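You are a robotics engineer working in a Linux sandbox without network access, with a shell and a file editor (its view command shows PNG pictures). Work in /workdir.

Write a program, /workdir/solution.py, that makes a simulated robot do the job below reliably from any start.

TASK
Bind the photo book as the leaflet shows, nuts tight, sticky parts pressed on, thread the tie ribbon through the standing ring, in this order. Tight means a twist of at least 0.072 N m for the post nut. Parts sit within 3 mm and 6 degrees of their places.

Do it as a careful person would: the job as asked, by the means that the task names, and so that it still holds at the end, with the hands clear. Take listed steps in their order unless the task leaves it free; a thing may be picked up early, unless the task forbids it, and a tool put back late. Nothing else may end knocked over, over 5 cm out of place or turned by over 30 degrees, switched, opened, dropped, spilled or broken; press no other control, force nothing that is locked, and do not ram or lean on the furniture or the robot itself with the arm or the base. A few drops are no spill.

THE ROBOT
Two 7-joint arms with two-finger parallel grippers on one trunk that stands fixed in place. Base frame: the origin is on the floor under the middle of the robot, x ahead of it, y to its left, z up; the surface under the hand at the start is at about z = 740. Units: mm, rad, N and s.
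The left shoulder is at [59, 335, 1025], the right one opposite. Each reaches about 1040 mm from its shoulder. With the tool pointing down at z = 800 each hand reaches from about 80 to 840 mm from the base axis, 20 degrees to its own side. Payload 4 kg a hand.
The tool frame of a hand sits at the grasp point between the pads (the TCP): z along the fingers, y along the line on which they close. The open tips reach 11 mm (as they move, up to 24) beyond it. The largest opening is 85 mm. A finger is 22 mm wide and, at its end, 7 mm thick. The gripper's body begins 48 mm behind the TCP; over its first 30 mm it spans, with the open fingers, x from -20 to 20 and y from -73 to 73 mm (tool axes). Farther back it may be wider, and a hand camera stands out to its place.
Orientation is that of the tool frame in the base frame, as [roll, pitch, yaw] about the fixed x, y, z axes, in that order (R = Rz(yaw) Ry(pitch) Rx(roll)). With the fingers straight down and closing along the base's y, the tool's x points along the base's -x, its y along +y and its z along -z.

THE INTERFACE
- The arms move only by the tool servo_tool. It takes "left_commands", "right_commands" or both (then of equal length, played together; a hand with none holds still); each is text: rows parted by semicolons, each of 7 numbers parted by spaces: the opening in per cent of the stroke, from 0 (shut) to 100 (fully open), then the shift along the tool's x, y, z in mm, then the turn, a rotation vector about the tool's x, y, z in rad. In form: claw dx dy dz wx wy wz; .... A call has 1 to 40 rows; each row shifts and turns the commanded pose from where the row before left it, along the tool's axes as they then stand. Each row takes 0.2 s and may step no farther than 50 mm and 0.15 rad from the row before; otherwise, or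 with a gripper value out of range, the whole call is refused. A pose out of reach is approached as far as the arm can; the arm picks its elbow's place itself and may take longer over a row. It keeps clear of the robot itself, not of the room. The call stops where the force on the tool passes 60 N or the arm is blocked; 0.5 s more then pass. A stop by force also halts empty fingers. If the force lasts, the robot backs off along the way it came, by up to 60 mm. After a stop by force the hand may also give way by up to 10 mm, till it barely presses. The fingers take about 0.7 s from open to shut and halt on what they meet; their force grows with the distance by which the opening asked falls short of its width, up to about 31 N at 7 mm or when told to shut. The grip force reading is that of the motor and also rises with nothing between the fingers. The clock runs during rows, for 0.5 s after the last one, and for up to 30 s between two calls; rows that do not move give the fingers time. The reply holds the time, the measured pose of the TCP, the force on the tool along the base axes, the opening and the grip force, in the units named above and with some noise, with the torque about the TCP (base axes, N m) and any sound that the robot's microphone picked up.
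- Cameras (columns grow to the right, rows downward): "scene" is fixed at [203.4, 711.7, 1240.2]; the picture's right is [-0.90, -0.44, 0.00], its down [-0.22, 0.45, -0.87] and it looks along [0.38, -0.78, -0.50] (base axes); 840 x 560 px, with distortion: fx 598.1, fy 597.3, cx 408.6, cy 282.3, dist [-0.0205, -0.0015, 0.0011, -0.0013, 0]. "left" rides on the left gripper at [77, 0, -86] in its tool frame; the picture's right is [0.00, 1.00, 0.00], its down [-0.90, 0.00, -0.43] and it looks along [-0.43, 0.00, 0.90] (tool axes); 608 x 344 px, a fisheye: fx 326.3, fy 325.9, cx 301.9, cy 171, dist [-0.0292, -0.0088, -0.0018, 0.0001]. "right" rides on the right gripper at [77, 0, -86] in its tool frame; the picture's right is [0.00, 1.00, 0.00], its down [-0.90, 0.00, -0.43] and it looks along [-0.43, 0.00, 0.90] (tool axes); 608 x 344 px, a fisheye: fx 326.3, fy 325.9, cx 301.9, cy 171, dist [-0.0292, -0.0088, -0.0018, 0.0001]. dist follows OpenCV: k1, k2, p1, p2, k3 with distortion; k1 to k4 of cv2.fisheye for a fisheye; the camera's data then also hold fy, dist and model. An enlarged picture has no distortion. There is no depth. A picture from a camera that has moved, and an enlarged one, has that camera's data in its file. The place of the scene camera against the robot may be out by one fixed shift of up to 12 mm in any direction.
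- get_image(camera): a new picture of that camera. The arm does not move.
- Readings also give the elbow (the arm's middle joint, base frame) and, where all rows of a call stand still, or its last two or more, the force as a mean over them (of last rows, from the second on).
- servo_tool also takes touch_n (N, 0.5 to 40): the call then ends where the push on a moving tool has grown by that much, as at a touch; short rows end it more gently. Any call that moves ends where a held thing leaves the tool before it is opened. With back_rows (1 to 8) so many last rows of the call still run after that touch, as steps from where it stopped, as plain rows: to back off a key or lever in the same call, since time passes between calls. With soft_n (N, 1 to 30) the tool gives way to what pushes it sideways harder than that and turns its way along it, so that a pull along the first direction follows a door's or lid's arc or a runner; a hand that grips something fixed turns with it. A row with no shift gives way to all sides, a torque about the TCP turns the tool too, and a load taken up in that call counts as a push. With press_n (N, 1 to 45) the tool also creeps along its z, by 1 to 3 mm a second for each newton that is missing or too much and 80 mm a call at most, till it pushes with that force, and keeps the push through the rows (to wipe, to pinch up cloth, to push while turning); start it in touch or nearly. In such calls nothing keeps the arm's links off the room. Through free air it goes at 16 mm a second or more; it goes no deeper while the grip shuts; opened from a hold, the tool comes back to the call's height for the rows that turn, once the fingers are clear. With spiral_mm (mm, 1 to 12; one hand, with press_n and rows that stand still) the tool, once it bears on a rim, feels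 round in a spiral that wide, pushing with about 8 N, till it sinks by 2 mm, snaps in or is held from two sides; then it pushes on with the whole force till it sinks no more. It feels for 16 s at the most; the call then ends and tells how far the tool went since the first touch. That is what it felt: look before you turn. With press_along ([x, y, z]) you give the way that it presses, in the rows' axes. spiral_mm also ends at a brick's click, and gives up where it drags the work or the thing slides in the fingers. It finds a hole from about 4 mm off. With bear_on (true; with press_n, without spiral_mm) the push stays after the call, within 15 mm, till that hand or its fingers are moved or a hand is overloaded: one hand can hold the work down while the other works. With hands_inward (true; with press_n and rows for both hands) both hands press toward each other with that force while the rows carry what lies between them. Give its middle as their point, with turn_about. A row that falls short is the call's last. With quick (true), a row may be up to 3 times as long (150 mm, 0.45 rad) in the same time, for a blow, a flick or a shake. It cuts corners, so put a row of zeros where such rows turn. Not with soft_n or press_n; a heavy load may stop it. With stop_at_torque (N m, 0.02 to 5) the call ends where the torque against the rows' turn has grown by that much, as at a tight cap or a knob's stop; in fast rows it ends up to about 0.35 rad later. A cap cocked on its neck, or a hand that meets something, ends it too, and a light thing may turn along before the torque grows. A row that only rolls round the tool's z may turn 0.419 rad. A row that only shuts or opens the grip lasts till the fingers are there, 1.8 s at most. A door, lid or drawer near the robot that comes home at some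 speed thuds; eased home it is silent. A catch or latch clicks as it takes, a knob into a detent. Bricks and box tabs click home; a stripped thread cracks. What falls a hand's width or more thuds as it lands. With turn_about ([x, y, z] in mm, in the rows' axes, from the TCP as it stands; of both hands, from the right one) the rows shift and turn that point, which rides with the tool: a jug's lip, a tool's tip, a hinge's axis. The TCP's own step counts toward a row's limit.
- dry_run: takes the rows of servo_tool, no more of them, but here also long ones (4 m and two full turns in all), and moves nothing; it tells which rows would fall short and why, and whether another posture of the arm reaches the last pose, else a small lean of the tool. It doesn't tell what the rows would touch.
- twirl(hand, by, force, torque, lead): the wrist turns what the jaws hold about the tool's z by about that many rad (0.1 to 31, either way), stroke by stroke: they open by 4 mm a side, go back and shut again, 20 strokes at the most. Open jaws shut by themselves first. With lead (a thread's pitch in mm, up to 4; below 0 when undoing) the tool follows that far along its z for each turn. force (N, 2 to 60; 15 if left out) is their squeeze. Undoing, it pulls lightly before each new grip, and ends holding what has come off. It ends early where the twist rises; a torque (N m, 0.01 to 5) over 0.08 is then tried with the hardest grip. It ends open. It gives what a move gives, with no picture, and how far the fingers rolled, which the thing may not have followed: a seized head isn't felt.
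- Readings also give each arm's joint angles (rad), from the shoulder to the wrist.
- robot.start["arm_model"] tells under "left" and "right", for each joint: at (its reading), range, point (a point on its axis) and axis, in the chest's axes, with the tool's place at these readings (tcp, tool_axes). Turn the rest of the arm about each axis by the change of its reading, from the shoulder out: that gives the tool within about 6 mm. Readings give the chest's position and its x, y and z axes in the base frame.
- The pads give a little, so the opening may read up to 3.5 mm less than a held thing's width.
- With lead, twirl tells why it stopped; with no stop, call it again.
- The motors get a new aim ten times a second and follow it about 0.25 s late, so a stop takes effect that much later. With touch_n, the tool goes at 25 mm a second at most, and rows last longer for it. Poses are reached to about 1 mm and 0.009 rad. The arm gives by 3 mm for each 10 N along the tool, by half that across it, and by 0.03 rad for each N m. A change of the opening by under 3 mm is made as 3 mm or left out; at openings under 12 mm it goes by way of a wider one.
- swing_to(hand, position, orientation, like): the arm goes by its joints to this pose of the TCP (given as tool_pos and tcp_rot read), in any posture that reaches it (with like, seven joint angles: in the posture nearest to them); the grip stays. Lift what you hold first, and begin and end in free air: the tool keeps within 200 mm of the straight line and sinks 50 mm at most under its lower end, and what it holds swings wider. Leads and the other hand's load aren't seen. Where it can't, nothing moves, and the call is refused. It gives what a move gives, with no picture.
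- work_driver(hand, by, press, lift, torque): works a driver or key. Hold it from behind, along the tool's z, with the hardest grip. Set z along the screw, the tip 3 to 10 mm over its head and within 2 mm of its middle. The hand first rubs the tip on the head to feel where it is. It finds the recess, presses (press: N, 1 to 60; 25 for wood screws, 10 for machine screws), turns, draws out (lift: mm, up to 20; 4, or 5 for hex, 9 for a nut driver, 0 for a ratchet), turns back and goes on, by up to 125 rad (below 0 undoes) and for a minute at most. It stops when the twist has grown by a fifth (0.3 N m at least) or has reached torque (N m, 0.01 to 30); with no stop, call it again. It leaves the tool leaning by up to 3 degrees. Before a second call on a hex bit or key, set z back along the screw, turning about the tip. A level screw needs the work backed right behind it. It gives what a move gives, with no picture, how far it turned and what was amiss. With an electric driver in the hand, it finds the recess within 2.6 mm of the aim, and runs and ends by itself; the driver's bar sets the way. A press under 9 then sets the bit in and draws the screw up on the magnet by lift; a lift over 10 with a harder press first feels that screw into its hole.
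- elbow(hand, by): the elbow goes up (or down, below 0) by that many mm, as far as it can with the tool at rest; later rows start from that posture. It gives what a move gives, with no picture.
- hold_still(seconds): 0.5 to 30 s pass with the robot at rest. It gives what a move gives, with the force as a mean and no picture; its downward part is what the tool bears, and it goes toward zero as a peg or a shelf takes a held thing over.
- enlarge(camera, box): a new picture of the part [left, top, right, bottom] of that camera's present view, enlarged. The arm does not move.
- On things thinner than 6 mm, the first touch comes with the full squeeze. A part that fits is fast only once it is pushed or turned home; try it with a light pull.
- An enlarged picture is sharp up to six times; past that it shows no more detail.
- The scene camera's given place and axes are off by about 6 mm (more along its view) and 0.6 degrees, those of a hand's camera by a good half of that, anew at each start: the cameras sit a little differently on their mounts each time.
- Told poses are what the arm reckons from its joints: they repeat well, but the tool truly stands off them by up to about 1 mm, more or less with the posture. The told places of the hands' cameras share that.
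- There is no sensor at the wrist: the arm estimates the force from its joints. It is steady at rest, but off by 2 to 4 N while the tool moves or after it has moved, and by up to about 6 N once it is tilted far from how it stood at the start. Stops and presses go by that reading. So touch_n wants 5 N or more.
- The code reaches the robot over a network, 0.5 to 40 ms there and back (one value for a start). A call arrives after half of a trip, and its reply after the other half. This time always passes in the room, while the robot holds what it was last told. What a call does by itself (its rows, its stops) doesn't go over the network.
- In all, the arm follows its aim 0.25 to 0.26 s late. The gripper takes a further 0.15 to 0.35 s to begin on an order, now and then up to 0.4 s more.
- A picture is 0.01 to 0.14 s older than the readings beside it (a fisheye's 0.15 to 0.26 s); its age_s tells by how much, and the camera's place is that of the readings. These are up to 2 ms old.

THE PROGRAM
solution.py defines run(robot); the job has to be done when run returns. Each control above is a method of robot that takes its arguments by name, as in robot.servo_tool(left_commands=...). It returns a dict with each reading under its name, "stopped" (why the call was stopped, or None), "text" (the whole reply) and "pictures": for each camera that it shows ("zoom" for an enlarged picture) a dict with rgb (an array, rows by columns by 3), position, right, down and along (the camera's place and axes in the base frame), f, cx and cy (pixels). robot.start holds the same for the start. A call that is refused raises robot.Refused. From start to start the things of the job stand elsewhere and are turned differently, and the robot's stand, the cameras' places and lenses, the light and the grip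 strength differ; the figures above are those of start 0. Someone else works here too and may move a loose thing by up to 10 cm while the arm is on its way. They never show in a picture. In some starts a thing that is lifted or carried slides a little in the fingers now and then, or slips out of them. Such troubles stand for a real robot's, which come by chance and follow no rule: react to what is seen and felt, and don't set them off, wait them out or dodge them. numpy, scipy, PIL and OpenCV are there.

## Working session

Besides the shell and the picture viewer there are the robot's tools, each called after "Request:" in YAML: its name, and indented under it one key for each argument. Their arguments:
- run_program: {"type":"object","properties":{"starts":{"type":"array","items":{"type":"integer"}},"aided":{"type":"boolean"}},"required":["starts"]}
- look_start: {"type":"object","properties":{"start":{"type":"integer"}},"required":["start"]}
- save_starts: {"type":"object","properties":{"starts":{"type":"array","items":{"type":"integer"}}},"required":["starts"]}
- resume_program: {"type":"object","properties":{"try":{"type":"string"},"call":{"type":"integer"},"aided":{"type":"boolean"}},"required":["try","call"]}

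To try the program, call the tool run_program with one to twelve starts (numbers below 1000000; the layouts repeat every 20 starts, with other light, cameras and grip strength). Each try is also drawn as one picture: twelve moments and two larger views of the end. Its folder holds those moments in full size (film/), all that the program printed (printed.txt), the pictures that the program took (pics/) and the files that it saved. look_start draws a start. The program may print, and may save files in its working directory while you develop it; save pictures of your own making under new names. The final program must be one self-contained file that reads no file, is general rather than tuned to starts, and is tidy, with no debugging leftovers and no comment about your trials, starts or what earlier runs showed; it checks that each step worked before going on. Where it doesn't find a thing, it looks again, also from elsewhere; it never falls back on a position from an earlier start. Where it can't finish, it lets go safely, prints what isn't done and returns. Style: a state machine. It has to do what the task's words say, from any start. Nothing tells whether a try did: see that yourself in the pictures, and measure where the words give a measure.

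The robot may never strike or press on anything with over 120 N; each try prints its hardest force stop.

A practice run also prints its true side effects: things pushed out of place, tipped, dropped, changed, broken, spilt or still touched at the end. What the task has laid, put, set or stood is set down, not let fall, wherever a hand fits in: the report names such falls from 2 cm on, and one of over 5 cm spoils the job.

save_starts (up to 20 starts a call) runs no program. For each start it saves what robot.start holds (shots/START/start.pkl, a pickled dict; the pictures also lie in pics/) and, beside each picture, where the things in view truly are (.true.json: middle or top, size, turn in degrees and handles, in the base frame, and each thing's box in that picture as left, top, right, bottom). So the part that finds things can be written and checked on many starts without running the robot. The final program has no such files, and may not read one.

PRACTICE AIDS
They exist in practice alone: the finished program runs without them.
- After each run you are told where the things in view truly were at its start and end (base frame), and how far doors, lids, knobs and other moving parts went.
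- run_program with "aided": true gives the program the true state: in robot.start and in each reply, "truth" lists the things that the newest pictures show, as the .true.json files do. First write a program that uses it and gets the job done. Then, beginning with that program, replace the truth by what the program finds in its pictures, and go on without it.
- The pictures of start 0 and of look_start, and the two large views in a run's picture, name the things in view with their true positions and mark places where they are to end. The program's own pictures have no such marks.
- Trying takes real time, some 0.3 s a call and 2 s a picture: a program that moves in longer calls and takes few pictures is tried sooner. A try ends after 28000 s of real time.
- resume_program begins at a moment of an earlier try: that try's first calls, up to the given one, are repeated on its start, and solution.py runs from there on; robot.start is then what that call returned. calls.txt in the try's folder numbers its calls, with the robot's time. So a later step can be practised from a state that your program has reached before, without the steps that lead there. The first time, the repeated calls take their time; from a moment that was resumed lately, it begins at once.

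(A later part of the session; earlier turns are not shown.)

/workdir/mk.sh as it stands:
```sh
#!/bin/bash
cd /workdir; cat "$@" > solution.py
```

```bash
cd /workdir; cat src/c_measure.py src/d_parts.py
```

```text
# ---------------------------------------------------------------- measuring in pictures

HOLE_RADIUS = 3.1
HOLE_SPACING = 38.0
RACK_TOP = 756.5


def around(count):
    """Evenly spread level directions."""
    angles = np.linspace(0, 2 * math.pi, count, endpoint=False)
    return np.stack([np.cos(angles), np.sin(angles), np.zeros(count)], 1)


def grid_on(plane, half, step):
    """A square grid of points in the x-y plane of a pose."""
    ticks = np.arange(-half, half + step / 2, step)
    return apply(plane, np.stack(np.meshgrid(ticks, ticks, [0.0], indexing="ij"), -1)[:, :, 0])


def peaks(strength, offsets, favour=1.0):
    """For each row, where between the offsets its most favoured peak lies, and how high that is."""
    summits = strength * (strength == ndimage.maximum_filter1d(strength, 3, axis=1))
    rows, best = np.arange(len(strength)), (summits * favour)[:, 1:-1].argmax(1) + 1
    before, top, after = (strength[rows, best + k] for k in (-1, 0, 1))
    between = np.clip(0.5 * (after - before) / np.maximum(2 * top - before - after, 1e-6), -1, 1)
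    return offsets[best] + between * (offsets[1] - offsets[0]), top


def robust_solve(matrix, wanted, scale, prior=1e-3):
    """Least squares that gives little weight to rows that miss by much more than the scale."""
    weights = np.ones(len(wanted))
    for widening in (4, 2, 1, 1, 1):
        weighted = matrix.T * weights
        solution = np.linalg.solve(weighted @ matrix + np.eye(matrix.shape[1]) * prior, weighted @ wanted)
        misses = wanted - matrix @ solution
        weights = 1 / (1 + (misses / (scale * widening)) ** 2) ** 2
    return solution, misses


def fit_hole(view, plane):
    """The middle of the hole that lies near the origin of a plane, or None."""
    spokes, radii = around(40), np.arange(1.4, 5.2, 0.08)
    for _ in range(3):
        colours = view.sample(apply(plane, radii[None, :, None] * spokes[:, None]))
        face = np.median(colours[:, -8:].reshape(-1, 3), 0)
        unlike = np.minimum(np.linalg.norm(colours - face, axis=2), 0.45 * np.linalg.norm(face))
        brink, _ = peaks(-ndimage.gaussian_filter1d(unlike, 2, axis=1, order=1, mode="nearest"), radii)
        (x, y, radius), misses = robust_solve(np.c_[spokes[:, :2], np.ones(len(spokes))], brink, 0.15)
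        plane = plane @ shift(x, y, 0)
    round_enough = abs(radius - HOLE_RADIUS) < 0.5 and np.mean(abs(misses) < 0.2) > 0.7
    return place(plane) if round_enough else None


def find_holes(view, plane, half):
    """The middles of the binding holes in a square of a plane."""
    step = 0.7
    points = grid_on(plane, half, step)
    picture = np.log(cv2.GaussianBlur(view.sample(points), (0, 0), 0.8) + 15)

    def at_radius(radius, count):
        return [np.roll(picture, np.round(spoke[:2] * radius / step).astype(int), (0, 1)) for spoke in around(count)]

    def distance(a, b):
        return cv2.transform(cv2.absdiff(a, b), np.ones((1, 3)))

    border = at_radius(4.9, 10)
    face = sum(border) / len(border)
    score = (np.min([distance(inner, face) for inner in at_radius(1.9, 6)], 0)
             - np.max([distance(outer, face) for outer in border], 0))
    spots = (score > 0.25) & (score == cv2.dilate(score, np.ones((9, 9), np.uint8)))
    holes = [fit_hole(view, pose_of(plane[:3, :3], point)) for point in points[spots]]
    return [hole for hole in holes if hole is not None]


def hole_pairs(holes, within=1.2):
    return [(a, b) for a, b in itertools.combinations(range(len(holes)), 2)
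            if abs(np.linalg.norm(holes[a] - holes[b]) - HOLE_SPACING) < within]


def calibrate(arm, views, middle):
    """Finds how a camera really sits on its hand, from the same holes seen from several sides."""
    holes, sightings = [], []
    for index, view in enumerate(views):
        found = find_holes(view, level(*middle[:2], RACK_TOP), 170)
        for hole in (found[k] for k in set(itertools.chain(*hole_pairs(found, 2.5)))):
            same = [k for k, known in enumerate(holes) if gap(hole, known) < 15]
            if not same:
                holes.append(hole)
            sightings.append((index, same[0] if same else len(holes) - 1, *view.project(hole)))
    sightings = np.array(sightings).reshape(-1, 4)
    counts = np.bincount(sightings[:, 1].astype(int), minlength=len(holes))
    sightings = sightings[counts[sightings[:, 1].astype(int)] >= 3]
    if len(sightings) < 16:
        raise Trouble(f"the {arm.side} camera sees too few holes to measure itself by")
    in_view, of_hole = sightings[:, :2].astype(int).T
    pairs = np.array([pair for pair in hole_pairs(holes, 2.5) if counts[list(pair)].min() >= 3], int).reshape(-1, 2)
    expected = np.array([4, 4, 6, 0.008, 0.008, 0.008, 0.004, 0.7])

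    def misses(unknowns):
        mount = unknowns * expected
        arm.mount, arm.zoom = nudge(mount[:6]), 1 + mount[6]
        points = np.concatenate([view.on_plane(sightings[in_view == k, 2:], RACK_TOP + mount[7])[:, :2]
                                 for k, view in enumerate(views)])
        means = np.stack([np.bincount(of_hole, points[:, k], len(holes)) for k in (0, 1)], 1) / counts[:, None]
        spacings = np.linalg.norm(means[pairs[:, 0]] - means[pairs[:, 1]], axis=1)
        return np.r_[(points - means[of_hole]).ravel() / 0.15, (spacings - HOLE_SPACING) / 0.03, unknowns]

    solution = optimize.least_squares(misses, np.zeros(8), loss="soft_l1", diff_step=None).x
    if np.median(abs(misses(solution))) > 2:
        arm.mount, arm.zoom = np.eye(4), 1.0
        raise Trouble(f"the pictures of the {arm.side} camera do not agree")
    return solution * expected, np.sqrt(np.mean(misses(solution)[:2 * len(sightings)] ** 2)) * 0.15, len(sightings), len(pairs)


# An edge is a row of: a point, the way to search across it, its own direction, the depth of the
# side face below it, and how far it lies from other edges that could be mistaken for it.

def edge_rows(points, across, along, depth=0.0, room=99.0):
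    count = len(points)
    return np.c_[points, np.broadcast_to(across, (count, 3)), np.broadcast_to(along, (count, 3)),
                 np.broadcast_to(depth, count), np.broadcast_to(room, count)]


def polygon(corners, z, depth, step=2.0, room=99.0):
    """The edges along an anticlockwise outline of a top face."""
    corners = np.c_[np.array(corners, float), np.full(len(corners), z)]
    sides = []
    for start, end in zip(corners, np.roll(corners, -1, 0)):
        count, along = max(1, round(np.linalg.norm(end - start) / step)), unit(end - start)
        points = start + np.outer((np.arange(count) + 0.5) / count, end - start)
        sides.append(edge_rows(points, np.cross(along, UP), along, depth, room))
    return np.concatenate(sides)


def rectangle(length, width, z, depth, step=2.0, middle=(0, 0), room=99.0):
    corners = np.array([(1, 1), (-1, 1), (-1, -1), (1, -1)]) * (length / 2, width / 2) + middle
    return polygon(corners, z, depth, step, room)


def circle(middle, radius, inward=False, count=24, room=99.0):
    spokes = around(count)
    return edge_rows(middle + radius * spokes, -spokes if inward else spokes, np.cross(UP, spokes), 0, room)


def cylinder_sides(eye, foot, radius, heights):
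    """The two lines in which an upright cylinder shows against what is behind it, searched from outside."""
    sideways = unit(np.cross(UP, eye - foot))
    return np.concatenate([edge_rows(foot + sign * radius * sideways + np.outer(heights, UP), -sign * sideways, UP)
                           for sign in (1, -1)])


def edge_sightings(view, edges, pose, reach):
    """Searches across edges for the first change of colour.

    Each find gives a row: how a shift and a turn of the pose move the edge in the picture, how far
    it has to move, and the contrast.
    """
    if callable(edges):
        edges = edges(apply(inverse(pose), view.eye))
    points, across = apply(pose, edges[:, :3]), edges[:, 3:6] @ pose[:3, :3].T
    sight = view.eye - points
    side_seen = edges[:, 9] * (sight * across).sum(1) / np.maximum(sight @ pose[:3, 2], 1)
    usable = (view.shows(points + reach * across) & view.shows(points - reach * across)
              & (side_seen < 0.4) & (reach <= edges[:, 10]))
    if not usable.any():
        return np.zeros((0, 8))
    edges, points, across = edges[usable], points[usable], across[usable]
    along, offsets = edges[:, 6:9] @ pose[:3, :3].T, np.linspace(-reach, reach, 41)
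    lines = points[:, None] + offsets[None, :, None] * across[:, None]
    colours = sum(view.sample(lines + k * along[:, None]) for k in (-0.25, 0, 0.25)) / 3
    blur = max(1.0, np.linalg.norm(sight, axis=1).mean() / view.focus / (offsets[1] - offsets[0]))
    slopes = ndimage.gaussian_filter1d(colours, blur, axis=1, order=1, mode="nearest") * blur
    strength = np.linalg.norm(slopes - 0.5 * slopes.mean(2, keepdims=True), axis=2)
    strength *= 100 / (colours[:, :3].mean((1, 2))[:, None] + 30)
    crossed = np.cumsum(np.maximum(strength - 0.6, 0), 1) / blur
    found, contrast = peaks(strength, offsets, np.exp(-0.5 * (offsets / reach) ** 2 - crossed / 12))
    normals = unit(np.cross(points + found[:, None] * across - view.eye, along))
    local = normals @ pose[:3, :3]
    return np.c_[local, np.cross(edges[:, :3], local), ((view.eye - points) * normals).sum(1), contrast]


def leeway(x, y, z, roll, pitch, yaw):
    """How far a guessed pose may be off, in mm and degrees along its own axes."""
    return np.maximum([x, y, z, *np.radians([roll, pitch, yaw])], 1e-6)


LYING = leeway(10, 10, 0, 0, 0, 20)
LYING_AT_ANY_HEIGHT = leeway(10, 10, 5, 0, 0, 20)
ANY_WAY = leeway(10, 10, 5, 10, 10, 20)
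BETWEEN_PADS = leeway(3, 0.5, 1, 0.5, 2, 0.3)


def fit_edges(views, edges, guess, freedom=LYING, reaches=(4, 2, 1)):
    """Moves a pose until the edges lie on those in the pictures. Also tells the share that then does."""
    pose, moved = guess, np.zeros(6)
    for reach in reaches:
        rows = np.concatenate([edge_sightings(view, edges, pose, reach) for view in views])
        clear = rows[rows[:, 7] > 1.0]
        if len(clear) < 8:
            return pose, 0.0
        moved, misses = robust_solve(clear[:, :6], clear[:, 6] + clear[:, :6] @ moved, 0.1 + reach / 6,
                                     (0.3 + reach / 5) ** 2 / freedom ** 2)
        pose = guess @ nudge(moved)
    return pose, np.sum(abs(misses) < 0.35) / len(rows)


def variations(pose, **ranges):
    """All the poses that differ from one by the given shifts (x, y, z) and turns (roll, pitch, yaw)."""
    steps = np.array(list(itertools.product(*(ranges.get(name, [0]) for name in "x y z roll pitch yaw".split()))), float)
    poses = np.tile(np.eye(4), (len(steps), 1, 1))
    poses[:, :3, :3], poses[:, :3, 3] = Rotation.from_rotvec(steps[:, 3:]).as_matrix(), steps[:, :3]
    return pose @ poses


def span(half, step):
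    return step * np.arange(-round(half / step), round(half / step) + 1)


def clearest(views, edges, poses, slack=0.4):
    """Of several poses, the one at which the edges show most clearly, give or take some slack."""
    scores = np.zeros(len(poses))
    for view in views:
        rows = edges(apply(inverse(poses[len(poses) // 2]), view.eye)) if callable(edges) else edges
        axes = poses[:, :3, :3].transpose(0, 2, 1)
        points, across = rows[:, :3] @ axes + poses[:, None, :3, 3], rows[:, 3:6] @ axes
        before, beyond = view.sample(points - slack * across), view.sample(points + slack * across)
        change = beyond - before
        contrast = np.linalg.norm(change - 0.5 * change.mean(2, keepdims=True), axis=2) / (before.mean(2) + beyond.mean(2) + 60)
        scores += (contrast / (contrast + 0.06) * view.shows(points)).mean(1)
    return poses[scores.argmax()]


# ---------------------------------------------------------------- the parts

# A part's origin is the middle of its underside. Its x runs along the book from the posts to the
# tags. The jig's origin is that of the back cover lying in it.

SHEET = 2.5
POSTS = np.array([(-44, 19, 0), (-44, -19, 0)], float)
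POST_TOP = 38.0
RACK = RACK_TOP - SHEET
JIG_HEIGHT = 790.0
JIG_FLOOR = -38.0
JIG_EDGES = rectangle(190, 210, JIG_FLOOR, 12, 4, (0, -40))


def holes_at(x):
    return np.concatenate([circle((x, y, SHEET), HOLE_RADIUS, inward=True) for y in (19, -19)])


def heart_corners():
    lobe = [(7.5 + 7.5 * math.cos(a), 5.5 + 7.5 * math.sin(a)) for a in np.radians(np.arange(-45, 166, 15))]
    return [(0, -13)] + lobe + [(-x, y) for x, y in reversed(lobe)]


def post_edges(lowest):
    """The edges of both posts from a height up, as seen from an eye."""
    heights = np.arange(max(lowest, POST_TOP - 16), POST_TOP - 1.4, 1.0)
    tips = [circle(post + POST_TOP * UP, 1.5, room=1.3) for post in POSTS]
    return lambda eye: np.concatenate(tips + [cylinder_sides(eye, post, 2.5, heights) for post in POSTS])


TAG_CORNERS = [(35, 11), (26, 20), (-35, 20), (-35, -20), (26, -20), (35, -11)]
TAG_EDGES = np.r_[polygon(TAG_CORNERS, 1.5, 1.5), circle((24, 0, 1.8), 7, inward=True)]
GLUE_TAG_EDGES = np.r_[TAG_EDGES[TAG_EDGES[:, 0] > 9], rectangle(39.4, 36, 1.5, 0, middle=(-13.3, 0))]
COVER_EDGES = rectangle(108, 58, 3, 3)
PAGE_EDGES = np.r_[rectangle(108, 58, SHEET, SHEET), holes_at(-44)]
PAGE_EDGES[PAGE_EDGES[:, 0] > -32, 10] = 1.0
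SPACER_EDGES = np.r_[rectangle(20, 58, SHEET, SHEET), holes_at(0)]
HEART_EDGES = polygon(heart_corners(), 4, 4, 1)
RING_EDGES = rectangle(22, 22, 3, 3, 1)
```

```bash
cd /workdir; cat dev/h.py dev/x0.py dev/x1.py dev/x2.py dev/mounts.py dev/vm.py dev/lib.py
```

```text
import sys, pickle, time
np.set_printoptions(precision=2, suppress=True, linewidth=200)
LOG = []
_look = Arm.look
def look(self, point, radius, tag=""):
    v = _look(self, point, radius)
    LOG.append(dict(rgb=v.rgb.astype(np.uint8), f=v.told_focus, cx=v.centre[0], cy=v.centre[1], position=v.told[:3, 3], right=v.told[:3, 0], down=v.told[:3, 1], along=v.told[:3, 2],
                    cam=self.side, tag=tag or sys._getframe(1).f_code.co_name, mount=self.mount, zoom=self.zoom, width=self.width, point=np.array(point), marks=[]))
    v.log = LOG[-1]
    return v
Arm.look = look
_fit = fit_edges
def fit_edges(views, edges, pose, *a, **k):
    p, s = _fit(views, edges, pose, *a, **k)
    for v in views:
        if hasattr(v, "log"): v.log["marks"].append(v.project(apply(p, (edges(apply(inverse(p), v.eye)) if callable(edges) else edges)[:, :3])))
    return p, s
def show(p): return "%s rpy %s" % (place(p), np.degrees(Rotation.from_matrix(p[:3, :3]).as_euler("xyz")))
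def state(a, what=""):
    r = a.link.readings
    print(what, a.side, "t", r["time_s"], place(a.pose), "F", a.reading("force"), "w", a.width, "g", a.reading("gripper_force"), r["stopped"], *[l for l in r["text"].split("\n") if "sound" in l or "heard" in l])
def dev(f):
    def run(robot):
        sys.stdout = open("out.txt", "w")
        try: f(robot)
        except Exception:
            import traceback; traceback.print_exc(file=sys.stdout)
        finally:
            pickle.dump(LOG, open("log.pkl", "wb")); sys.stdout.flush()
    return run
def survey(arm, C):
    vs = []
    for yaw, el, d in ((0, 65, 330), (45, 80, 260), (90, 65, 260), (90, 90, 330), (135, 70, 260), (180, 80, 260)):
        arm.travel(arm.viewpoint(C, d, arm.sign * math.radians(yaw), math.radians(el)), 0); arm.wait()
        vs.append(arm.look(C, 170))
    print(calibrate(arm, vs, C)); print(repr(arm.mount.round(5).tolist()), arm.zoom)
def over(arm, P, r, yaw, d=170):
    arm.travel(arm.viewpoint(P, d, yaw, math.radians(88)), 860); arm.wait()
    return arm.look(P, r)
def take(arm, pose, at, width, flip, below=2.5, lean=0.0, squeeze=None):
    grip = pinch(np.array(at) - (0, 0, below), math.pi if flip else 0, width, lean)
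    arm.opening = width + 14
    arm.travel(raised(pose @ grip, 25), 860); arm.go(pose @ grip, pace=10); state(arm, "at grip")
    arm.jaws(0 if squeeze is None else width - squeeze); state(arm, "closed")
    hold = inverse(arm.pose) @ pose
    arm.go(raised(arm.pose, 30), pace=10); arm.wait(); state(arm, "lifted")
    return hold
def inhand(arm, hold, edges, at, r, v=None, free=BETWEEN_PADS):
    v = v or arm.look(apply(arm.pose @ hold, at), r)
    p, s = fit_edges([v], edges, v.tool @ hold, free, (3, 2, 1, 1))
    print("  in hand: share %.2f" % s, show(inverse(v.tool @ hold) @ p))
    return inverse(v.tool) @ p
def press(arm, P, yaw, force, width=0):
    arm.opening = width
    g = pinch(P, yaw, width)
    arm.travel(raised(g, 20), 870); arm.go(raised(g, 2), pace=6)
    r = arm.wait(10, press_n=force); arm.forget_aim(); state(arm, "pressed")
    arm.go(raised(g, 25), pace=10)
def posts(v, book, z):
    p = clearest([v], post_edges(z + 1), variations(book, x=span(5, 0.4), y=span(4, 0.4)))
    p, s = fit_edges([v], post_edges(z + 1), p, leeway(3, 3, 0.7, 0.5, 0, 1), (1.2, 1.2, 1.2))
    print("  posts %.2f" % s, show(p @ shift(-44, 0, 38))); return p
def stack(arm, pose, edges, at, flip, book, x, z):
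    hx = -44 - x
    yaw = heading(pose) + (math.pi if flip else 0)
    v = over(arm, place(pose), 70 if x == 0 else 45, yaw)
    p, s = fit_edges([v], edges, pose, LYING, (3, 2, 1)); print("part", show(p), s)
    hold = take(arm, p, (at, 0, 0), 58, flip, squeeze=6)
    hold = inhand(arm, hold, edges, (hx, 0, 0), 45)
    goal = book @ shift(x, 0, 0) @ inverse(hold)
    arm.travel(raised(goal, POST_TOP + 6) @ shift(28, 0, 0), 870); arm.wait()
    v = arm.look(apply(arm.pose @ hold, (hx, 0, 0)), 45); hold = inhand(arm, hold, edges, (hx, 0, 0), 45, v)
    book = posts(v, book, z); flat = level(*place(book), heading(book))
    goal = flat @ shift(x, 0, 0) @ inverse(hold)
    for h in (6, 4.5, 3, 1.5):
        arm.go(raised(goal, POST_TOP + h), pace=10); print("  err", place(arm.pose) - place(raised(goal, POST_TOP + h)), end="")
    print()
    arm.go(raised(goal, POST_TOP - 5), pace=1, touch_n=6); arm.wait(); state(arm, "on posts"); inhand(arm, hold, edges, (hx, 0, 0), 45)
    arm.go(raised(goal, max(z + 3.5, 12)), pace=4); state(arm, "down")
    arm.jaws(66); arm.go(raised(goal, POST_TOP + 25), pace=10)
    v = over(arm, apply(book, (-44 if x else -20, 0, z)), 45 if x else 80, yaw, 150)
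    p, s = fit_edges([v], edges, flat @ shift(x, 0, z), leeway(2, 2, 2, 2, 2, 2), (2, 1, 1)); print("  lies %.2f" % s, show(inverse(flat) @ p))
    return posts(v, book, z + 3)
def rest(arm): arm.travel(level(430, arm.sign * 330, 930, arm.sign * 1.57) @ FINGERS_DOWN)
@dev
def run(robot):
    link = Link(robot); L, R = Arm(link, "left"), Arm(link, "right")
    T = {t["name"]: t for t in robot.start["truth"]}
    tp = lambda n: level(*T[n]["centre"][:2], RACK, math.radians(T[n]["yaw"]))
    for a in (R, L): link.call("swing_to", hand=a.side, position=[470, a.sign * 260, 1050], orientation=[math.pi, 0, math.pi], like=[-0.5, 0.5, -1.1, 1.45, 0.45, 1.45, 2.55])
    CL = np.array(T["blue photo page"]["centre"]) + [0, 65, 0]; CR = np.array(T["heart sticker"]["centre"]) + [83, 0, 0]
    survey(L, CL); L.travel(level(400, 330, 1000, 1.57) @ FINGERS_DOWN); survey(R, CR)
    jig = level(*((CL + CR)[:2] / 2 + [83, 0]), JIG_HEIGHT, -math.pi / 2)
    v = over(R, apply(jig, (0, -40, JIG_FLOOR)), 150, -math.pi / 2, 300)
    jig, s = fit_edges([v], JIG_EDGES, jig, leeway(30,30,0,0,0,10), (30, 15, 6, 3, 1.5)); print("jig", show(jig), s)
    v = over(R, place(tp("green cover tag")), 50, -math.pi / 2)
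    p, s = fit_edges([v], GLUE_TAG_EDGES, tp("green cover tag")); print("tag", show(p), s)
    hold = take(R, p, (-20, 0, 0), 40, False, squeeze=4)
    hold = inhand(R, hold, GLUE_TAG_EDGES, (0, 0, 0), 50)
    goal = jig @ shift(45, 0, -1.35) @ inverse(hold)
    R.travel(raised(goal, 25), 860); R.wait(); inhand(R, hold, GLUE_TAG_EDGES, (0, 0, 0), 50)
    [R.go(raised(goal, h), pace=5) for h in (12, 8, 5, 3.5)]; state(R, "release"); R.jaws(46); R.go(raised(R.pose, 40), pace=10)
    v = over(R, apply(jig, (20, 0, 0)), 70, -math.pi / 2)
    p, s = fit_edges([v], GLUE_TAG_EDGES, jig @ shift(45, 0, -1.5)); print("tag in jig", show(inverse(jig) @ p), s)
    v = over(R, place(tp("back cover")), 70, -math.pi / 2)
    p, s = fit_edges([v], COVER_EDGES, tp("back cover")); print("cover", show(p), s)
    hold = take(R, p, (-44, 0, 15), 43, True, below=0)
    hold = inhand(R, hold, COVER_EDGES, (0, 0, 0), 70, free=leeway(2,1,1,0.3,1,3))
    goal = jig @ inverse(hold)
    R.travel(raised(goal, 25), 870); R.wait(); inhand(R, hold, COVER_EDGES, (0, 0, 0), 70)
    [R.go(raised(goal, h), pace=5) for h in (16, 13, 10)]; R.go(raised(goal, -5), pace=2, touch_n=5); state(R, "down"); inhand(R, hold, COVER_EDGES, (0, 0, 0), 70)
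    R.jaws(55); R.go(raised(R.pose, 50), pace=10)
    v = over(R, apply(jig, (10, 0, 0)), 75, -math.pi / 2)
    p, s = fit_edges([v], COVER_EDGES, jig); print("cover in jig", show(inverse(jig) @ p), s)

    press(R, apply(jig, (30, 0, 3)), -math.pi / 2, 25); R.opening = 85
    books = {}
    for a in (R, L):
        v = over(a, apply(jig, (-30, 0, 0)), 75, a.sign * math.pi / 2)
        p, s = fit_edges([v], COVER_EDGES, jig, leeway(3, 3, 2, 1, 1, 2)); print("cover in jig", a.side, show(p), s); books[a] = posts(v, p, 3)
        rest(a)
    spacers = [t for t in robot.start["truth"] if t["name"] == "spacer strip"]
    for k, n in enumerate(["blue photo page", "yellow photo page", "purple photo page", "orange photo page", "teal photo page", "front cover"]):
        print("=====", n)
        books[L] = stack(L, tp(n), PAGE_EDGES, -40, True, books[L], 0, 3 + 5 * k); rest(L)
        if k < 5:
            t = spacers[k]
            books[R] = stack(R, level(*t["centre"][:2], RACK, math.radians(t["yaw"])), SPACER_EDGES, 0, False, books[R], -44, 5.5 + 5 * k); rest(R)
    over(L, apply(jig, (0, 0, 30)), 75, math.pi / 2)
    P = apply(jig, (-35, -29, 20)); L.travel(L.viewpoint(P, 230, 0, math.radians(8)), 900); L.wait(); L.look(P, 30); L.look(P + [0, -50, 0], 40); rest(L)
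    print(repr(jig.round(5).tolist()), [b.round(5).tolist() for b in books.values()])
def side(R, jig):
    P = apply(jig, (10, -29, 0)); R.travel(R.viewpoint(P, 230, 0, math.radians(3)), 900); R.wait()
    for x in (-28, 10, 62): R.look(apply(jig, (x, -25, 0)), 20)
@dev
def run(robot):
    link, L, R = resumed(robot)
    jig = level(634.85, -94.3, 790, math.radians(-89.5))
    side(R, jig)
    p = level(551.85, -281.9, 754, math.radians(-89.4))
    hold = take(R, p, (-44, 0, 15), 43, False, below=0)
    hold = inhand(R, hold, COVER_EDGES, (0, 0, 0), 70, free=leeway(2,1,1,0.3,1,3))
    goal = jig @ inverse(hold)
    R.travel(raised(goal, 25), 870); [R.go(raised(goal, h), pace=5) for h in (16, 13, 10, 3)]; state(R); R.jaws(55); R.go(raised(R.pose, 50), pace=10)
    side(R, jig)
    press(R, apply(jig, (30, 0, 3)), -math.pi / 2, 25)
    side(R, jig)
import sys,glob,pickle
L=pickle.load(open(glob.glob(f"/workdir/runs/{sys.argv[1]}*/log.pkl")[0],'rb')); M={p['cam']:(p['mount'].round(6).tolist(),float(p['zoom'])) for p in L}
print("MOUNTS =",M)
print('''def resumed(robot):
    link = Link(robot); L, R = Arm(link, "left"), Arm(link, "right")
    for a in (L, R): a.mount, a.zoom = np.array(MOUNTS[a.side][0]), MOUNTS[a.side][1]
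    return link, L, R''')
"""vm.py RUN cols size idx|tag ... : pictures of a run's log with their fitted marks"""
import sys,glob,pickle; sys.path.insert(0,'/workdir/dev')
import numpy as np, cv2
from view import sheet
def marked(p):
    im=np.ascontiguousarray(p['rgb'])
    for m in p.get('marks',[])[-3:]:
        for u in m.reshape(-1,2):
            if np.all(np.abs(u)<5000): cv2.circle(im,tuple(int(round(x*8)) for x in u),8,(0,255,0),-1,cv2.LINE_AA,3)
    return im
if __name__=="__main__":
    ims=[];lab=[]
    for r in sys.argv[1].split(','):
        L=pickle.load(open(glob.glob(f"/workdir/runs/{r}*/log.pkl")[0],'rb')); ids=[]
        for a in sys.argv[4:]:
            if ':' in a: ids+=list(range(len(L)))[slice(*[int(x) if x else None for x in a.split(':')])]
            elif a.lstrip('-').isdigit(): ids.append(int(a)%len(L))
            else: ids+=[i for i,p in enumerate(L) if p['tag']==a]
        for i in ids: ims.append(marked(L[i])); lab.append(f"{r} {i} {L[i]['tag']}")
    sheet(ims,'/workdir/tmp/a.png',int(sys.argv[2]),int(sys.argv[3]),lab)
import sys,os,pickle,glob,time; sys.path.insert(0,'/workdir/dev')
for f in sorted(glob.glob('/workdir/src/*.py')): exec(compile(open(f).read(),f,'exec'))
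from data import *; from view import sheet
np.set_printoptions(precision=2,suppress=True,linewidth=200)
def draw(view,items,scale=1):
    im=np.ascontiguousarray(np.clip(view.rgb,0,255).astype(np.uint8))
    if scale!=1: im=cv2.resize(im,None,fx=scale,fy=scale,interpolation=cv2.INTER_CUBIC)
    for pts,col in items:
        for u in view.project(np.array(pts).reshape(-1,3)):
            if np.all(np.abs(u)<5000): cv2.circle(im,tuple(int(round(x*8)) for x in (u+0.5)*scale-0.5),8,col,-1,cv2.LINE_AA,3)
    return im
def ortho(v,plane,half,step,grid=10):
    im=v.sample(grid_on(plane,half,step)); im=np.ascontiguousarray(im.transpose(1,0,2)[::-1].clip(0,255).astype(np.uint8))
    if grid:
        for k in np.arange(-(half//grid)*grid,half,grid):
            for l in np.arange(-(half//grid)*grid,half,grid):
                cv2.drawMarker(im,(int(round((k+half)/step)),im.shape[0]-1-int(round((l+half)/step))),(0,0,255) if k or l else (0,255,0),cv2.MARKER_CROSS,7)
    return im
def arms(i):
    M=pickle.load(open('/workdir/tmp/mounts.pkl','rb')); out={}
    for h in ('left','right'):
        a=Arm(None,h); a.mount,a.zoom=M[i,h]; out[h]=a
    return out
def views(i,tag,h):
    a=arms(i)[h]; return [View(p,a) for p in tagged(survey(i),tag,h)]
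def runlog(r): return pickle.load(open(glob.glob(f"/workdir/runs/{r}*/log.pkl")[0],'rb'))
def lv(p):
    a=Arm(None,p['cam']); a.mount,a.zoom=p['mount'],p['zoom']; v=View(p,a); v.point=p['point']; v.width=p['width']; return v
def show(p): return "%s rpy %s" % (place(p), np.degrees(Rotation.from_matrix(p[:3, :3]).as_euler("xyz")))
```

```bash
cd /workdir; cat runs/016_start5/out.txt | tail -20; cat dev/data.py dev/view.py; ./mk.sh src/*.py dev/h.py dev/x0.py dev/x1.py
```

```text
at grip right t 104.2 [ 552.  -238.4  791.6] F [0.1, 1.2, 1.3] w 56.8 g 0.1 None
closed right t 106.8 [ 552.  -238.4  791.7] F [0.0, 0.9, 0.8] w 42.2 g 42.9 None
lifted right t 109.2 [ 552.4 -238.3  822.1] F [-0.3, 0.9, -0.6] w 42.2 g 43.0 None
  in hand: share 0.66 [ 0.14  0.23 -0.28] rpy [-0.06 -0.19 -0.11]
 right t 115.9 [634.8 -50.8 831.2] F [1.0, 0.4, 0.3] w 42.2 g 42.6 None
pressed right t 133.1 [ 635.8 -124.5  816.9] F [-7.9, -2.4, 25.5] w 0.0 g 33.3 None
import glob,pickle,json
def survey(i):
    return pickle.load(open(f"/workdir/runs/{'005' if i<10 else '006'}_start{i}/log.pkl",'rb'))
def tagged(log,tag,cam=None): return [p for p in log if p['tag']==tag and (cam is None or p['cam']==cam)]
def truth(i):
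    seen={}
    for c in ['scene','left','right']:
        for t in json.load(open(f'/workdir/shots/{i}/pics/000_{c}.true.json'))['things']: seen[(t['name'],tuple(t['centre']))]=t
    return list(seen.values())
import sys,glob,pickle
import numpy as np, cv2
def sheet(ims, out, cols=3, size=560, labels=None):
    n=len(ims); rows=(n+cols-1)//cols
    hs=max(int(size*im.shape[0]/im.shape[1]) for im in ims)
    W=np.zeros((rows*hs,cols*size,3),np.uint8)
    for i,im in enumerate(ims):
        if im.ndim==2: im=np.dstack([im]*3)
        s=size/im.shape[1]; t=cv2.resize(im,(size,int(im.shape[0]*s)),interpolation=cv2.INTER_AREA if s<1 else cv2.INTER_CUBIC)
        t=np.ascontiguousarray(t)
        if labels: cv2.putText(t,str(labels[i]),(4,16),0,0.55,(0,0,0),3);cv2.putText(t,str(labels[i]),(4,16),0,0.55,(255,255,0),1)
        W[(i//cols)*hs:(i//cols)*hs+t.shape[0],(i%cols)*size:(i%cols+1)*size]=t
    cv2.imwrite(out,W[:,:,::-1])
if __name__=="__main__":
    run=glob.glob(f"/workdir/runs/{sys.argv[1]}*")[0]
    cols=int(sys.argv[2]); size=int(sys.argv[3])
    ims=[];lab=[]
    for a in sys.argv[4:]:
        if '-' in a: lo,hi=map(int,a.split('-')); ids=range(lo,hi+1)
        else: ids=[int(a)]
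        for i in ids:
            for f in sorted(glob.glob(f"{run}/pics/{i:03d}_*.png")):
                ims.append(cv2.imread(f)[:,:,::-1]); lab.append(f.split('/')[-1][:-4])
    sheet(ims,"/workdir/tmp/a.png",cols,size,lab)
```

Request:
run_program:
  starts: [5]
  aided: true

```text
start 5: the program ran to its end; ended at 542 s after 417 calls; force stops 0; side effects: none; picture: runs/017_start5/film.png
truly, at the start (base frame, mm): green cover tag middle [552.0, -437.0, 755.0], turned -90.0 degrees; back cover middle [552.0, -282.0, 773.0], turned -90.0 degrees; blue photo page middle [540.0, 82.0, 756.0], turned -92.0 degrees; spacer strip middle [635.0, -254.0, 755.0], turned -90.0 degrees; yellow photo page middle [622.0, 213.0, 756.0], turned -89.0 degrees; spacer strip middle [635.0, -302.0, 755.0], turned -90.0 degrees; purple photo page middle [457.0, 82.0, 756.0], turned -88.0 degrees; spacer strip middle [635.0, -350.0, 755.0], turned -90.0 degrees; orange photo page middle [623.0, 83.0, 756.0], turned -91.0 degrees; spacer strip middle [635.0, -398.0, 755.0], turned -90.0 degrees; teal photo page middle [456.0, 212.0, 756.0], turned -89.0 degrees; spacer strip middle [635.0, -446.0, 755.0], turned -90.0 degrees; front cover middle [539.0, 212.0, 755.0], turned -90.0 degrees; white cover tag middle [469.0, -265.0, 755.0], turned -90.0 degrees; heart sticker middle [470.0, -342.0, 756.0], turned -90.0 degrees; standing ring middle [471.0, -311.0, 760.0], turned 2.0 degrees
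truly, at the end (base frame, mm): green cover tag middle [636.0, -140.0, 789.0], turned -90.0 degrees; back cover middle [635.0, -95.0, 810.0], turned -90.0 degrees; blue photo page middle [538.0, 82.0, 756.0], turned -89.0 degrees; spacer strip middle [635.0, -51.0, 795.0], turned -90.0 degrees; yellow photo page middle [635.0, -94.0, 798.0], turned -90.0 degrees; spacer strip middle [635.0, -50.0, 800.0], turned -89.0 degrees; purple photo page middle [635.0, -94.0, 803.0], turned -89.0 degrees; spacer strip middle [636.0, -50.0, 805.0], turned -89.0 degrees; orange photo page middle [634.0, -95.0, 808.0], turned -90.0 degrees; spacer strip middle [635.0, -50.0, 810.0], turned -89.0 degrees; teal photo page middle [635.0, -94.0, 813.0], turned -91.0 degrees; spacer strip middle [635.0, -50.0, 815.0], turned -90.0 degrees; front cover middle [635.0, -94.0, 817.0], turned -90.0 degrees; white cover tag middle [469.0, -265.0, 755.0], turned -90.0 degrees; heart sticker middle [470.0, -342.0, 756.0], turned -90.0 degrees; standing ring middle [471.0, -311.0, 760.0], turned 1.0 degrees
```

```bash
cd /workdir; cat runs/017_start5/out.txt
```

```text
(array([ 1.52, -0.03, -5.34,  0.  , -0.  , -0.01, -0.  , -0.37]), np.float64(0.12732969065013608), 66, 6)
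[[0.99996, 0.00852, -0.00072, 1.51865], [-0.00852, 0.99996, -0.0008, -0.03293], [0.00072, 0.00081, 1.0, -5.33925], [0.0, 0.0, 0.0, 1.0]] 0.996103568106594
(array([-3.51, -2.89,  6.33, -0.  , -0.  , -0.01, -0.  ,  0.22]), np.float64(0.05461546664044116), 60, 5)
[[0.99998, 0.00635, -0.00119, -3.509], [-0.00635, 0.99998, 0.00208, -2.88603], [0.00121, -0.00207, 1.0, 6.3311], [0.0, 0.0, 0.0, 1.0]] 0.9993814850345935
jig [635.05 -94.39 790.  ] rpy [  0.     0.   -89.46] 0.04
tag [ 551.95 -436.53  754.  ] rpy [  0.    -0.   -89.48] 1.0
at grip right t 72.7 [ 551.7 -416.6  773.7] F [0.7, 1.5, -0.1] w 54.5 g 0.0 None
closed right t 75.2 [ 551.7 -416.6  773.9] F [0.6, 1.4, 0.1] w 39.9 g 19.9 None
lifted right t 77.4 [ 551.1 -416.3  803.8] F [0.6, 1.5, 0.7] w 39.9 g 20.2 None
  in hand: share 0.99 [ 0.2  -0.18 -0.15] rpy [-0.39 -0.03  0.23]
  in hand: share 1.00 [ 0.02 -0.   -0.01] rpy [-0.27  0.01  0.09]
release right t 85.5 [ 635.6 -119.3  812.3] F [0.4, 1.6, -0.2] w 39.9 g 20.6 None
tag in jig [45.16  0.7  -1.5 ] rpy [ 0.   -0.    0.26] 0.9064748201438849
cover [ 552.   -281.61  754.  ] rpy [  0.    -0.   -89.47] 0.9096385542168675
at grip right t 102.9 [ 551.3 -237.6  791.1] F [-0.8, 1.3, 0.7] w 56.8 g 0.0 None
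closed right t 105.7 [ 551.  -237.6  791.3] F [1.1, 1.6, 1.0] w 42.2 g 42.4 None
lifted right t 108.1 [ 551.2 -237.6  820.9] F [0.3, 1.3, 0.6] w 42.2 g 42.0 None
  in hand: share 0.88 [ 0.56 -0.44 -0.48] rpy [-0.02 -0.04  0.18]
  in hand: share 0.90 [0.36 0.03 0.12] rpy [-0.07  0.35  0.02]
down right t 116.8 [634.9 -49.8 827.7] F [-0.2, 0.2, 2.3] w 42.2 g 42.8 stopped in row 8 (right hand): the force on the tool changed by as much as was asked; the commanded pose now lies on the row's line, as far along as the tool got
  in hand: share 0.86 [1.3  0.03 0.61] rpy [-0.02 -0.41 -0.02]
cover in jig [-0.02 -0.4   0.  ] rpy [0.   0.   0.36] 0.8795180722891566
pressed right t 133.3 [ 635.5 -123.5  816.7] F [-7.9, -2.6, 25.9] w 0.0 g 33.1 None
cover in jig right [634.56 -94.72 790.97] rpy [ -0.08  -0.14 -89.46] 0.9703703703703703
  posts 0.86 [635.13 -50.68 828.63] rpy [ -0.09  -0.14 -89.46]
cover in jig left [634.63 -94.39 790.7 ] rpy [ -0.2   -0.1  -89.44] 0.9692307692307692
  posts 0.95 [635.19 -50.37 828.42] rpy [ -0.44  -0.1  -89.44]
===== blue photo page
part [539.6   82.69 754.  ] rpy [ -0.    -0.   -91.01] 0.9626168224299065
at grip left t 155.5 [539.8 122.9 770.9] F [-0.6, -0.2, 1.0] w 72.3 g 0.0 None
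closed left t 157.8 [539.8 122.9 771.2] F [-0.6, -0.3, 1.2] w 58.1 g 33.5 None
lifted left t 160.5 [539.5 123.  801.8] F [0.2, -0.3, -0.1] w 52.1 g 0.0 None
  in hand: share 0.32 [-0.66 -0.09 -0.92] rpy [ 0.17 -1.84  0.19]
  in hand: share 0.40 [ 0.44 -0.17 -0.07] rpy [ 0.23 -0.13  0.14]
  posts 0.98 [634.49 -50.31 828.53] rpy [ -0.84  -0.11 -89.92]
  err [ 0.44 -0.06 -0.26]  err [ 0.24 -0.16  0.44]  err [ 0.24 -0.26 -0.06]  err [ 0.04 -0.16  0.24]
on posts left t 171.8 [634.  -54.5 843.9] F [0.9, -1.8, 2.4] w 52.1 g 0.0 None
  in hand: share 0.26 [ 1.99  0.71 -0.61] rpy [ 0.01 -0.66 -0.15]
down left t 173.7 [633.8 -54.7 822.2] F [0.6, -0.1, 2.0] w 52.1 g 0.0 None
  lies 0.78 [0.03 0.51 0.47] rpy [-1.28 -0.11  0.53]
  posts 0.78 [635.04 -50.39 828.41] rpy [ -1.02  -0.1  -89.53]
part [ 635.07 -253.74  754.  ] rpy [  0.    -0.   -89.44] 1.0
at grip right t 191.1 [ 634.9 -253.3  771.1] F [-0.6, 0.6, 0.3] w 72.3 g 0.1 None
closed right t 193.4 [ 634.9 -253.4  771.3] F [-0.7, 0.1, 0.3] w 58.4 g 33.0 None
lifted right t 195.8 [ 635.5 -253.6  801.9] F [-0.3, 0.3, 0.9] w 58.4 g 34.0 None
  in hand: share 0.96 [ 0.62 -0.29 -0.46] rpy [-0.58 -0.53  0.24]
  in hand: share 0.98 [ 0.1  -0.   -0.12] rpy [-0.19 -0.35  0.08]
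  posts 0.70 [635.81 -50.8  828.57] rpy [ -0.42  -0.14 -88.49]
  err [-0.31 -0.18  0.03]  err [-0.51 -0.08  0.53]  err [-0.51  0.12 -0.07]  err [-0.01  0.22  0.23]
on posts right t 206.6 [635.2 -49.9 842.4] F [-0.5, 0.5, 0.7] w 58.4 g 33.3 None
  in hand: share 1.00 [ 0.02  0.   -0.01] rpy [-0.1   0.06  0.05]
down right t 208.6 [635.7 -50.3 821. ] F [-0.7, 1.2, -0.4] w 58.1 g 33.3 None
  lies 0.87 [-44.23  -0.93   3.65] rpy [-0.64 -0.24 -1.32]
  posts 1.00 [635.15 -50.4  828.43] rpy [ -0.47  -0.14 -89.31]
===== yellow photo page
part [621.72 213.49 754.  ] rpy [ -0.    -0.   -88.03] 0.9392523364485982
at grip left t 225.3 [621.5 253.8 771.4] F [-0.3, -1.1, 2.2] w 71.9 g 0.0 None
closed left t 227.6 [621.5 253.8 771.5] F [-0.3, -1.1, 2.3] w 58.4 g 33.4 None
lifted left t 230.1 [622.5 254.5 801.9] F [-0.2, -0.1, -0.1] w 58.4 g 33.5 None
  in hand: share 0.94 [ 0.47  0.89 -0.32] rpy [ 0.2 -0.3 -0.2]
  in hand: share 0.95 [ 0.03 -0.01 -0.01] rpy [ 0.08  0.07 -0.04]
  posts 0.83 [634.73 -49.73 828.37] rpy [ -1.07  -0.1  -89.53]
  err [0.35 0.68 0.85]  err [0.45 0.38 0.05]  err [0.35 0.28 0.45]  err [ 0.35  0.58 -0.35]
on posts left t 241.7 [634.8 -53.1 842.2] F [-2.0, -1.6, 1.6] w 58.4 g 33.6 None
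  in hand: share 0.99 [-0.1  -0.01 -0.02] rpy [ 0.04 -0.09 -0.08]
down left t 243.7 [634.8 -53.2 820.5] F [-0.6, -0.2, 1.7] w 58.4 g 33.1 None
  lies 0.93 [-0.31  0.39  4.5 ] rpy [-0.99  1.93 -0.06]
  posts 1.00 [635.06 -49.91 828.26] rpy [ -1.15  -0.1  -89.24]
part [ 634.98 -301.36  754.  ] rpy [  0.    -0.   -89.45] 1.0
at grip right t 260.9 [ 634.6 -301.5  771.2] F [-1.0, 1.4, 0.9] w 72.3 g 0.1 None
closed right t 263.1 [ 634.6 -301.6  771.4] F [0.7, 1.0, 0.7] w 58.1 g 33.4 None
lifted right t 265.6 [ 634.8 -302.   801.5] F [0.3, -0.3, 0.2] w 58.1 g 33.4 None
  in hand: share 0.93 [ 1.26 -0.51 -0.43] rpy [-0.91 -0.27  0.37]
  in hand: share 0.97 [0.11 0.02 0.19] rpy [-0.24 -0.71  0.11]
  posts 0.61 [635.72 -50.49 828.46] rpy [ -0.72  -0.14 -88.68]
  err [ 0.02 -0.14  0.98]  err [-0.08 -0.24  0.28]  err [-0.08 -0.14  0.98]  err [ 0.02 -0.24 -0.02]
on posts right t 276.7 [635.3 -49.8 842.5] F [0.4, 0.3, 1.0] w 58.1 g 33.6 None
  in hand: share 0.99 [-0.09  0.01  0.05] rpy [-0.09  0.29  0.04]
down right t 278.5 [634.8 -49.6 822.8] F [-0.2, 0.6, 2.0] w 58.1 g 33.6 None
  lies 0.88 [-45.18  -0.69   8.96] rpy [-0.63 -0.14  0.06]
  posts 0.96 [635.2  -50.09 828.45] rpy [ -0.76  -0.14 -89.16]
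===== purple photo page
part [456.79  82.13 754.  ] rpy [ -0.    -0.   -86.99] 0.9626168224299065
at grip left t 295.0 [454.4 121.9 771.5] F [-1.2, -1.0, 1.7] w 72.3 g 0.1 None
closed left t 297.3 [454.4 121.9 771.8] F [-1.3, -1.0, 1.9] w 58.1 g 33.6 None
lifted left t 299.8 [454.4 122.2 802.3] F [-1.4, -0.1, -0.8] w 58.1 g 33.5 None
  in hand: share 1.00 [ 0.4  -0.13 -0.52] rpy [ 0.14 -0.46  0.25]
  in hand: share 0.88 [-0.56 -0.   -2.02] rpy [0.02 1.96 0.06]
  posts 0.82 [634.62 -49.44 828.38] rpy [ -1.18  -0.1  -89.28]
  err [-0.19  0.59 -0.16]  err [-0.29  0.19  0.24]  err [-0.19  0.19  0.24]  err [-0.29 -0.01  0.24]
on posts left t 311.2 [634.3 -53.3 842.7] F [-0.6, -0.7, 2.3] w 58.1 g 33.4 None
  in hand: share 0.92 [ 0.07  0.04 -0.64] rpy [-0.03  0.88  0.02]
down left t 312.9 [634.  -52.8 826. ] F [-0.6, -0.1, 2.8] w 58.1 g 33.4 None
  lies 0.93 [-0.28  0.1   9.39] rpy [-1.08  1.79  0.31]
  posts 0.95 [635.   -49.74 828.31] rpy [ -1.26  -0.1  -89.29]
part [ 634.97 -349.45  754.  ] rpy [  0.    -0.   -89.45] 1.0
at grip right t 329.9 [ 633.8 -348.6  771.1] F [-0.3, 0.1, -0.1] w 72.3 g 0.2 None
closed right t 332.7 [ 634.8 -348.4  771.2] F [-0.8, 0.7, -1.2] w 58.1 g 33.3 None
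lifted right t 335.1 [ 634.3 -347.9  801.7] F [-0.4, 0.6, 0.8] w 58.1 g 33.0 None
  in hand: share 0.96 [ 1.   -0.33 -0.49] rpy [-0.71 -0.55  0.28]
  in hand: share 0.98 [ 0.12  0.03 -0.05] rpy [-0.04 -0.61  0.03]
  posts 0.61 [635.93 -50.28 828.41] rpy [ -0.89  -0.14 -88.81]
  err [0.27 0.28 1.3 ]  err [0.17 0.28 0.6 ]  err [0.17 0.38 0.9 ]  err [ 0.57 -0.82  0.8 ]
on posts right t 346.5 [635.8 -49.2 842.2] F [-0.9, 0.0, 0.1] w 58.1 g 33.3 None
  in hand: share 0.99 [-0.04  0.01  0.01] rpy [-0.02 -0.15  0.01]
down right t 348.1 [635.7 -48.7 828.5] F [-1.0, 0.1, 0.0] w 58.1 g 33.3 None
  lies 0.83 [-44.87   0.21  13.86] rpy [-0.53 -0.18 -0.05]
  posts 0.93 [635.26 -49.94 828.35] rpy [ -0.89  -0.14 -89.22]
===== orange photo page
part [622.72  83.21 754.  ] rpy [ -0.    -0.   -90.02] 0.9205607476635514
at grip left t 365.2 [622.2 122.8 771.4] F [0.2, 0.5, 0.6] w 72.3 g 0.0 None
closed left t 367.4 [622.3 122.8 771.6] F [0.0, 0.5, 0.5] w 58.1 g 34.1 None
lifted left t 369.9 [622.1 123.  802.7] F [-0.2, 0.6, -0.9] w 58.1 g 34.2 None
  in hand: share 0.97 [ 0.43 -0.2  -0.69] rpy [ 0.21 -0.47  0.34]
  in hand: share 0.98 [-0.37 -0.03 -1.48] rpy [-0.04  1.47  0.06]
  posts 0.81 [634.53 -49.6  828.37] rpy [ -1.24  -0.1  -89.23]
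  err [0.32 0.27 0.47]  err [0.42 0.37 0.27]  err [0.42 0.47 0.87]  err [ 0.22  0.27 -0.13]
on posts left t 380.8 [633.9 -53.9 842.9] F [-1.0, 1.6, 0.0] w 58.1 g 33.6 None
  in hand: share 0.92 [ 0.04  0.02 -0.32] rpy [-0.04  0.47  0.02]
down left t 382.2 [633.7 -54.  831.5] F [0.0, 1.5, 1.2] w 58.1 g 33.6 None
  lies 0.94 [ 0.35  0.08 14.2 ] rpy [-1.11  1.78 -0.13]
  posts 0.89 [635.13 -50.07 828.24] rpy [ -1.22  -0.1  -89.24]
part [ 635.03 -397.55  754.  ] rpy [  0.    -0.   -89.45] 1.0
at grip right t 399.2 [ 635.  -397.   771.2] F [0.7, 0.7, 0.3] w 72.3 g 0.0 None
closed right t 401.7 [ 635.  -397.   771.5] F [0.7, 0.7, 0.5] w 58.1 g 33.7 None
lifted right t 404.2 [ 634.4 -397.   801.3] F [-0.5, -0.7, 1.0] w 58.1 g 33.2 None
  in hand: share 0.95 [ 0.51 -0.06 -0.59] rpy [ 0.03 -0.39 -0.01]
  in hand: share 0.97 [ 0.15 -0.   -0.16] rpy [ 0.02 -0.59  0.  ]
  posts 0.74 [635.76 -50.57 828.43] rpy [ -1.01  -0.14 -88.92]
  err [-0.13 -0.12  0.7 ]  err [0.57 0.18 0.5 ]  err [ 0.67 -0.02  0.1 ]  err [0.47 0.38 0.5 ]
on posts right t 415.7 [636.  -49.4 842.5] F [-0.7, 0.8, 0.7] w 58.1 g 33.3 None
  in hand: share 0.99 [ 0.   -0.    0.01] rpy [ 0.02  0.03 -0.  ]
down right t 417.1 [635.8 -49.6 833.2] F [0.6, 0.6, 0.4] w 58.1 g 32.6 None
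  lies 0.87 [-44.95   0.37  18.95] rpy [-0.69 -0.09  0.84]
  posts 0.82 [635.62 -50.25 828.44] rpy [ -0.99  -0.14 -89.18]
===== teal photo page
part [455.8  212.22 754.  ] rpy [ -0.    -0.   -88.01] 0.8364485981308412
at grip left t 432.9 [454.1 252.4 771.1] F [0.5, -0.5, 1.7] w 72.3 g 0.1 None
closed left t 435.1 [454.1 252.4 771.2] F [0.5, -0.5, 1.7] w 58.1 g 33.5 None
lifted left t 437.6 [454.3 252.4 801.8] F [-1.2, -0.2, 0.7] w 58.1 g 33.7 None
  in hand: share 0.94 [ 0.61 -0.03 -0.63] rpy [ 0.34 -0.52  0.37]
  in hand: share 0.88 [-0.07  0.06 -0.13] rpy [0.03 0.08 0.16]
  posts 0.88 [634.83 -49.8  828.38] rpy [ -1.21  -0.1  -89.22]
  err [-0.15  0.15  0.27]  err [0.15 0.35 0.57]  err [-0.25  0.25 -0.03]  err [-0.25  0.15  0.07]
on posts left t 449.6 [634.3 -53.3 842.4] F [0.3, -0.3, 1.1] w 58.1 g 34.2 None
  in hand: share 0.72 [-0.32 -0.08 -1.43] rpy [-0.05  1.29 -0.04]
down left t 450.8 [634.1 -52.9 834.9] F [-0.2, -1.7, 1.1] w 58.1 g 33.8 None
  lies 0.91 [-0.55 -0.14 19.11] rpy [-1.28  1.72 -0.75]
  posts 0.90 [634.87 -50.02 828.27] rpy [ -1.22  -0.1  -89.25]
part [ 635.07 -445.31  754.  ] rpy [  0.    -0.   -89.45] 1.0
at grip right t 468.0 [ 634.8 -445.2  770.8] F [1.4, 0.7, 0.5] w 72.3 g 0.0 None
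closed right t 470.2 [ 634.8 -445.2  770.9] F [1.3, 0.8, 0.6] w 58.1 g 33.2 None
lifted right t 472.5 [ 634.7 -445.3  800.8] F [0.4, 0.1, -0.2] w 58.1 g 33.0 None
  in hand: share 1.00 [ 0.92 -0.4  -0.61] rpy [-0.46 -0.71  0.18]
  in hand: share 0.92 [-0.64  0.05 -1.97] rpy [ 0.1  -0.07 -0.06]
  posts 0.85 [635.96 -50.52 828.54] rpy [ -1.12  -0.14 -88.89]
  err [-0.3  -0.52  0.15]  err [-0.3  -0.12  0.45]  err [ 0.1  -0.22  0.75]  err [-0.1  -0.02 -0.15]
on posts right t 484.2 [635.3 -50.6 843.5] F [0.1, 0.5, 0.9] w 58.1 g 33.1 None
  in hand: share 0.98 [ 0.54  0.01 -0.68] rpy [ 0.04 -0.06 -0.02]
down right t 485.4 [635.2 -50.6 839. ] F [1.0, 1.5, -0.4] w 58.1 g 33.5 None
  lies 0.88 [-44.83  -0.03  23.57] rpy [-0.7  -0.06 -0.71]
  posts 0.84 [635.26 -50.16 828.4 ] rpy [ -1.12  -0.14 -89.17]
===== front cover
part [538.75 212.67 754.  ] rpy [ -0.     0.   -89.04] 0.9719626168224299
at grip left t 501.4 [537.3 253.3 771.1] F [0.3, 0.4, 1.5] w 72.3 g 0.1 None
closed left t 503.6 [537.3 253.3 771.3] F [0.1, 0.6, 1.2] w 58.1 g 33.2 None
lifted left t 506.1 [536.9 254.1 801.5] F [-0.1, -0.1, 1.0] w 58.1 g 32.8 None
  in hand: share 0.86 [ 0.52 -0.35  0.19] rpy [0.26 0.25 0.45]
  in hand: share 0.84 [-0.03  0.1   0.15] rpy [-0.03 -0.2   0.18]
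  posts 1.00 [634.67 -49.8  828.44] rpy [ -1.19  -0.1  -89.22]
  err [-0.13  0.42  0.65]  err [ 0.17 -0.38 -0.55]  err [ 0.07 -0.38  0.05]  err [ 0.07 -0.38  0.45]
on posts left t 517.7 [634.  -52.7 840.8] F [2.3, -1.7, 0.6] w 58.1 g 33.5 None
  in hand: share 0.85 [-0.03  0.07  0.11] rpy [-0.11 -0.18  0.08]
down left t 518.6 [634.1 -52.8 838.5] F [1.9, -2.1, 0.2] w 58.1 g 33.4 None
  lies 0.92 [-0.48  0.04 25.06] rpy [-1.38  1.86 -0.26]
  posts 0.78 [634.74 -49.83 828.33] rpy [ -1.19  -0.1  -89.26]
[[0.00945, 0.99996, -0.0, 635.05095], [-0.99996, 0.00945, -0.0, -94.39198], [-0.0, 0.0, 1.0, 790.0], [0.0, 0.0, 0.0, 1.0]] [[[0.01454, 0.9997, 0.01951, 635.16272], [-0.99989, 0.01448, 0.00281, -94.26614], [0.00252, -0.01954, 0.99981, 790.51651], [0.0, 0.0, 0.0, 1.0]], [[0.01297, 0.9997, 0.0207, 634.52501], [-0.99991, 0.01293, 0.00197, -93.90086], [0.0017, -0.02072, 0.99978, 790.41052], [0.0, 0.0, 0.0, 1.0]]]
```

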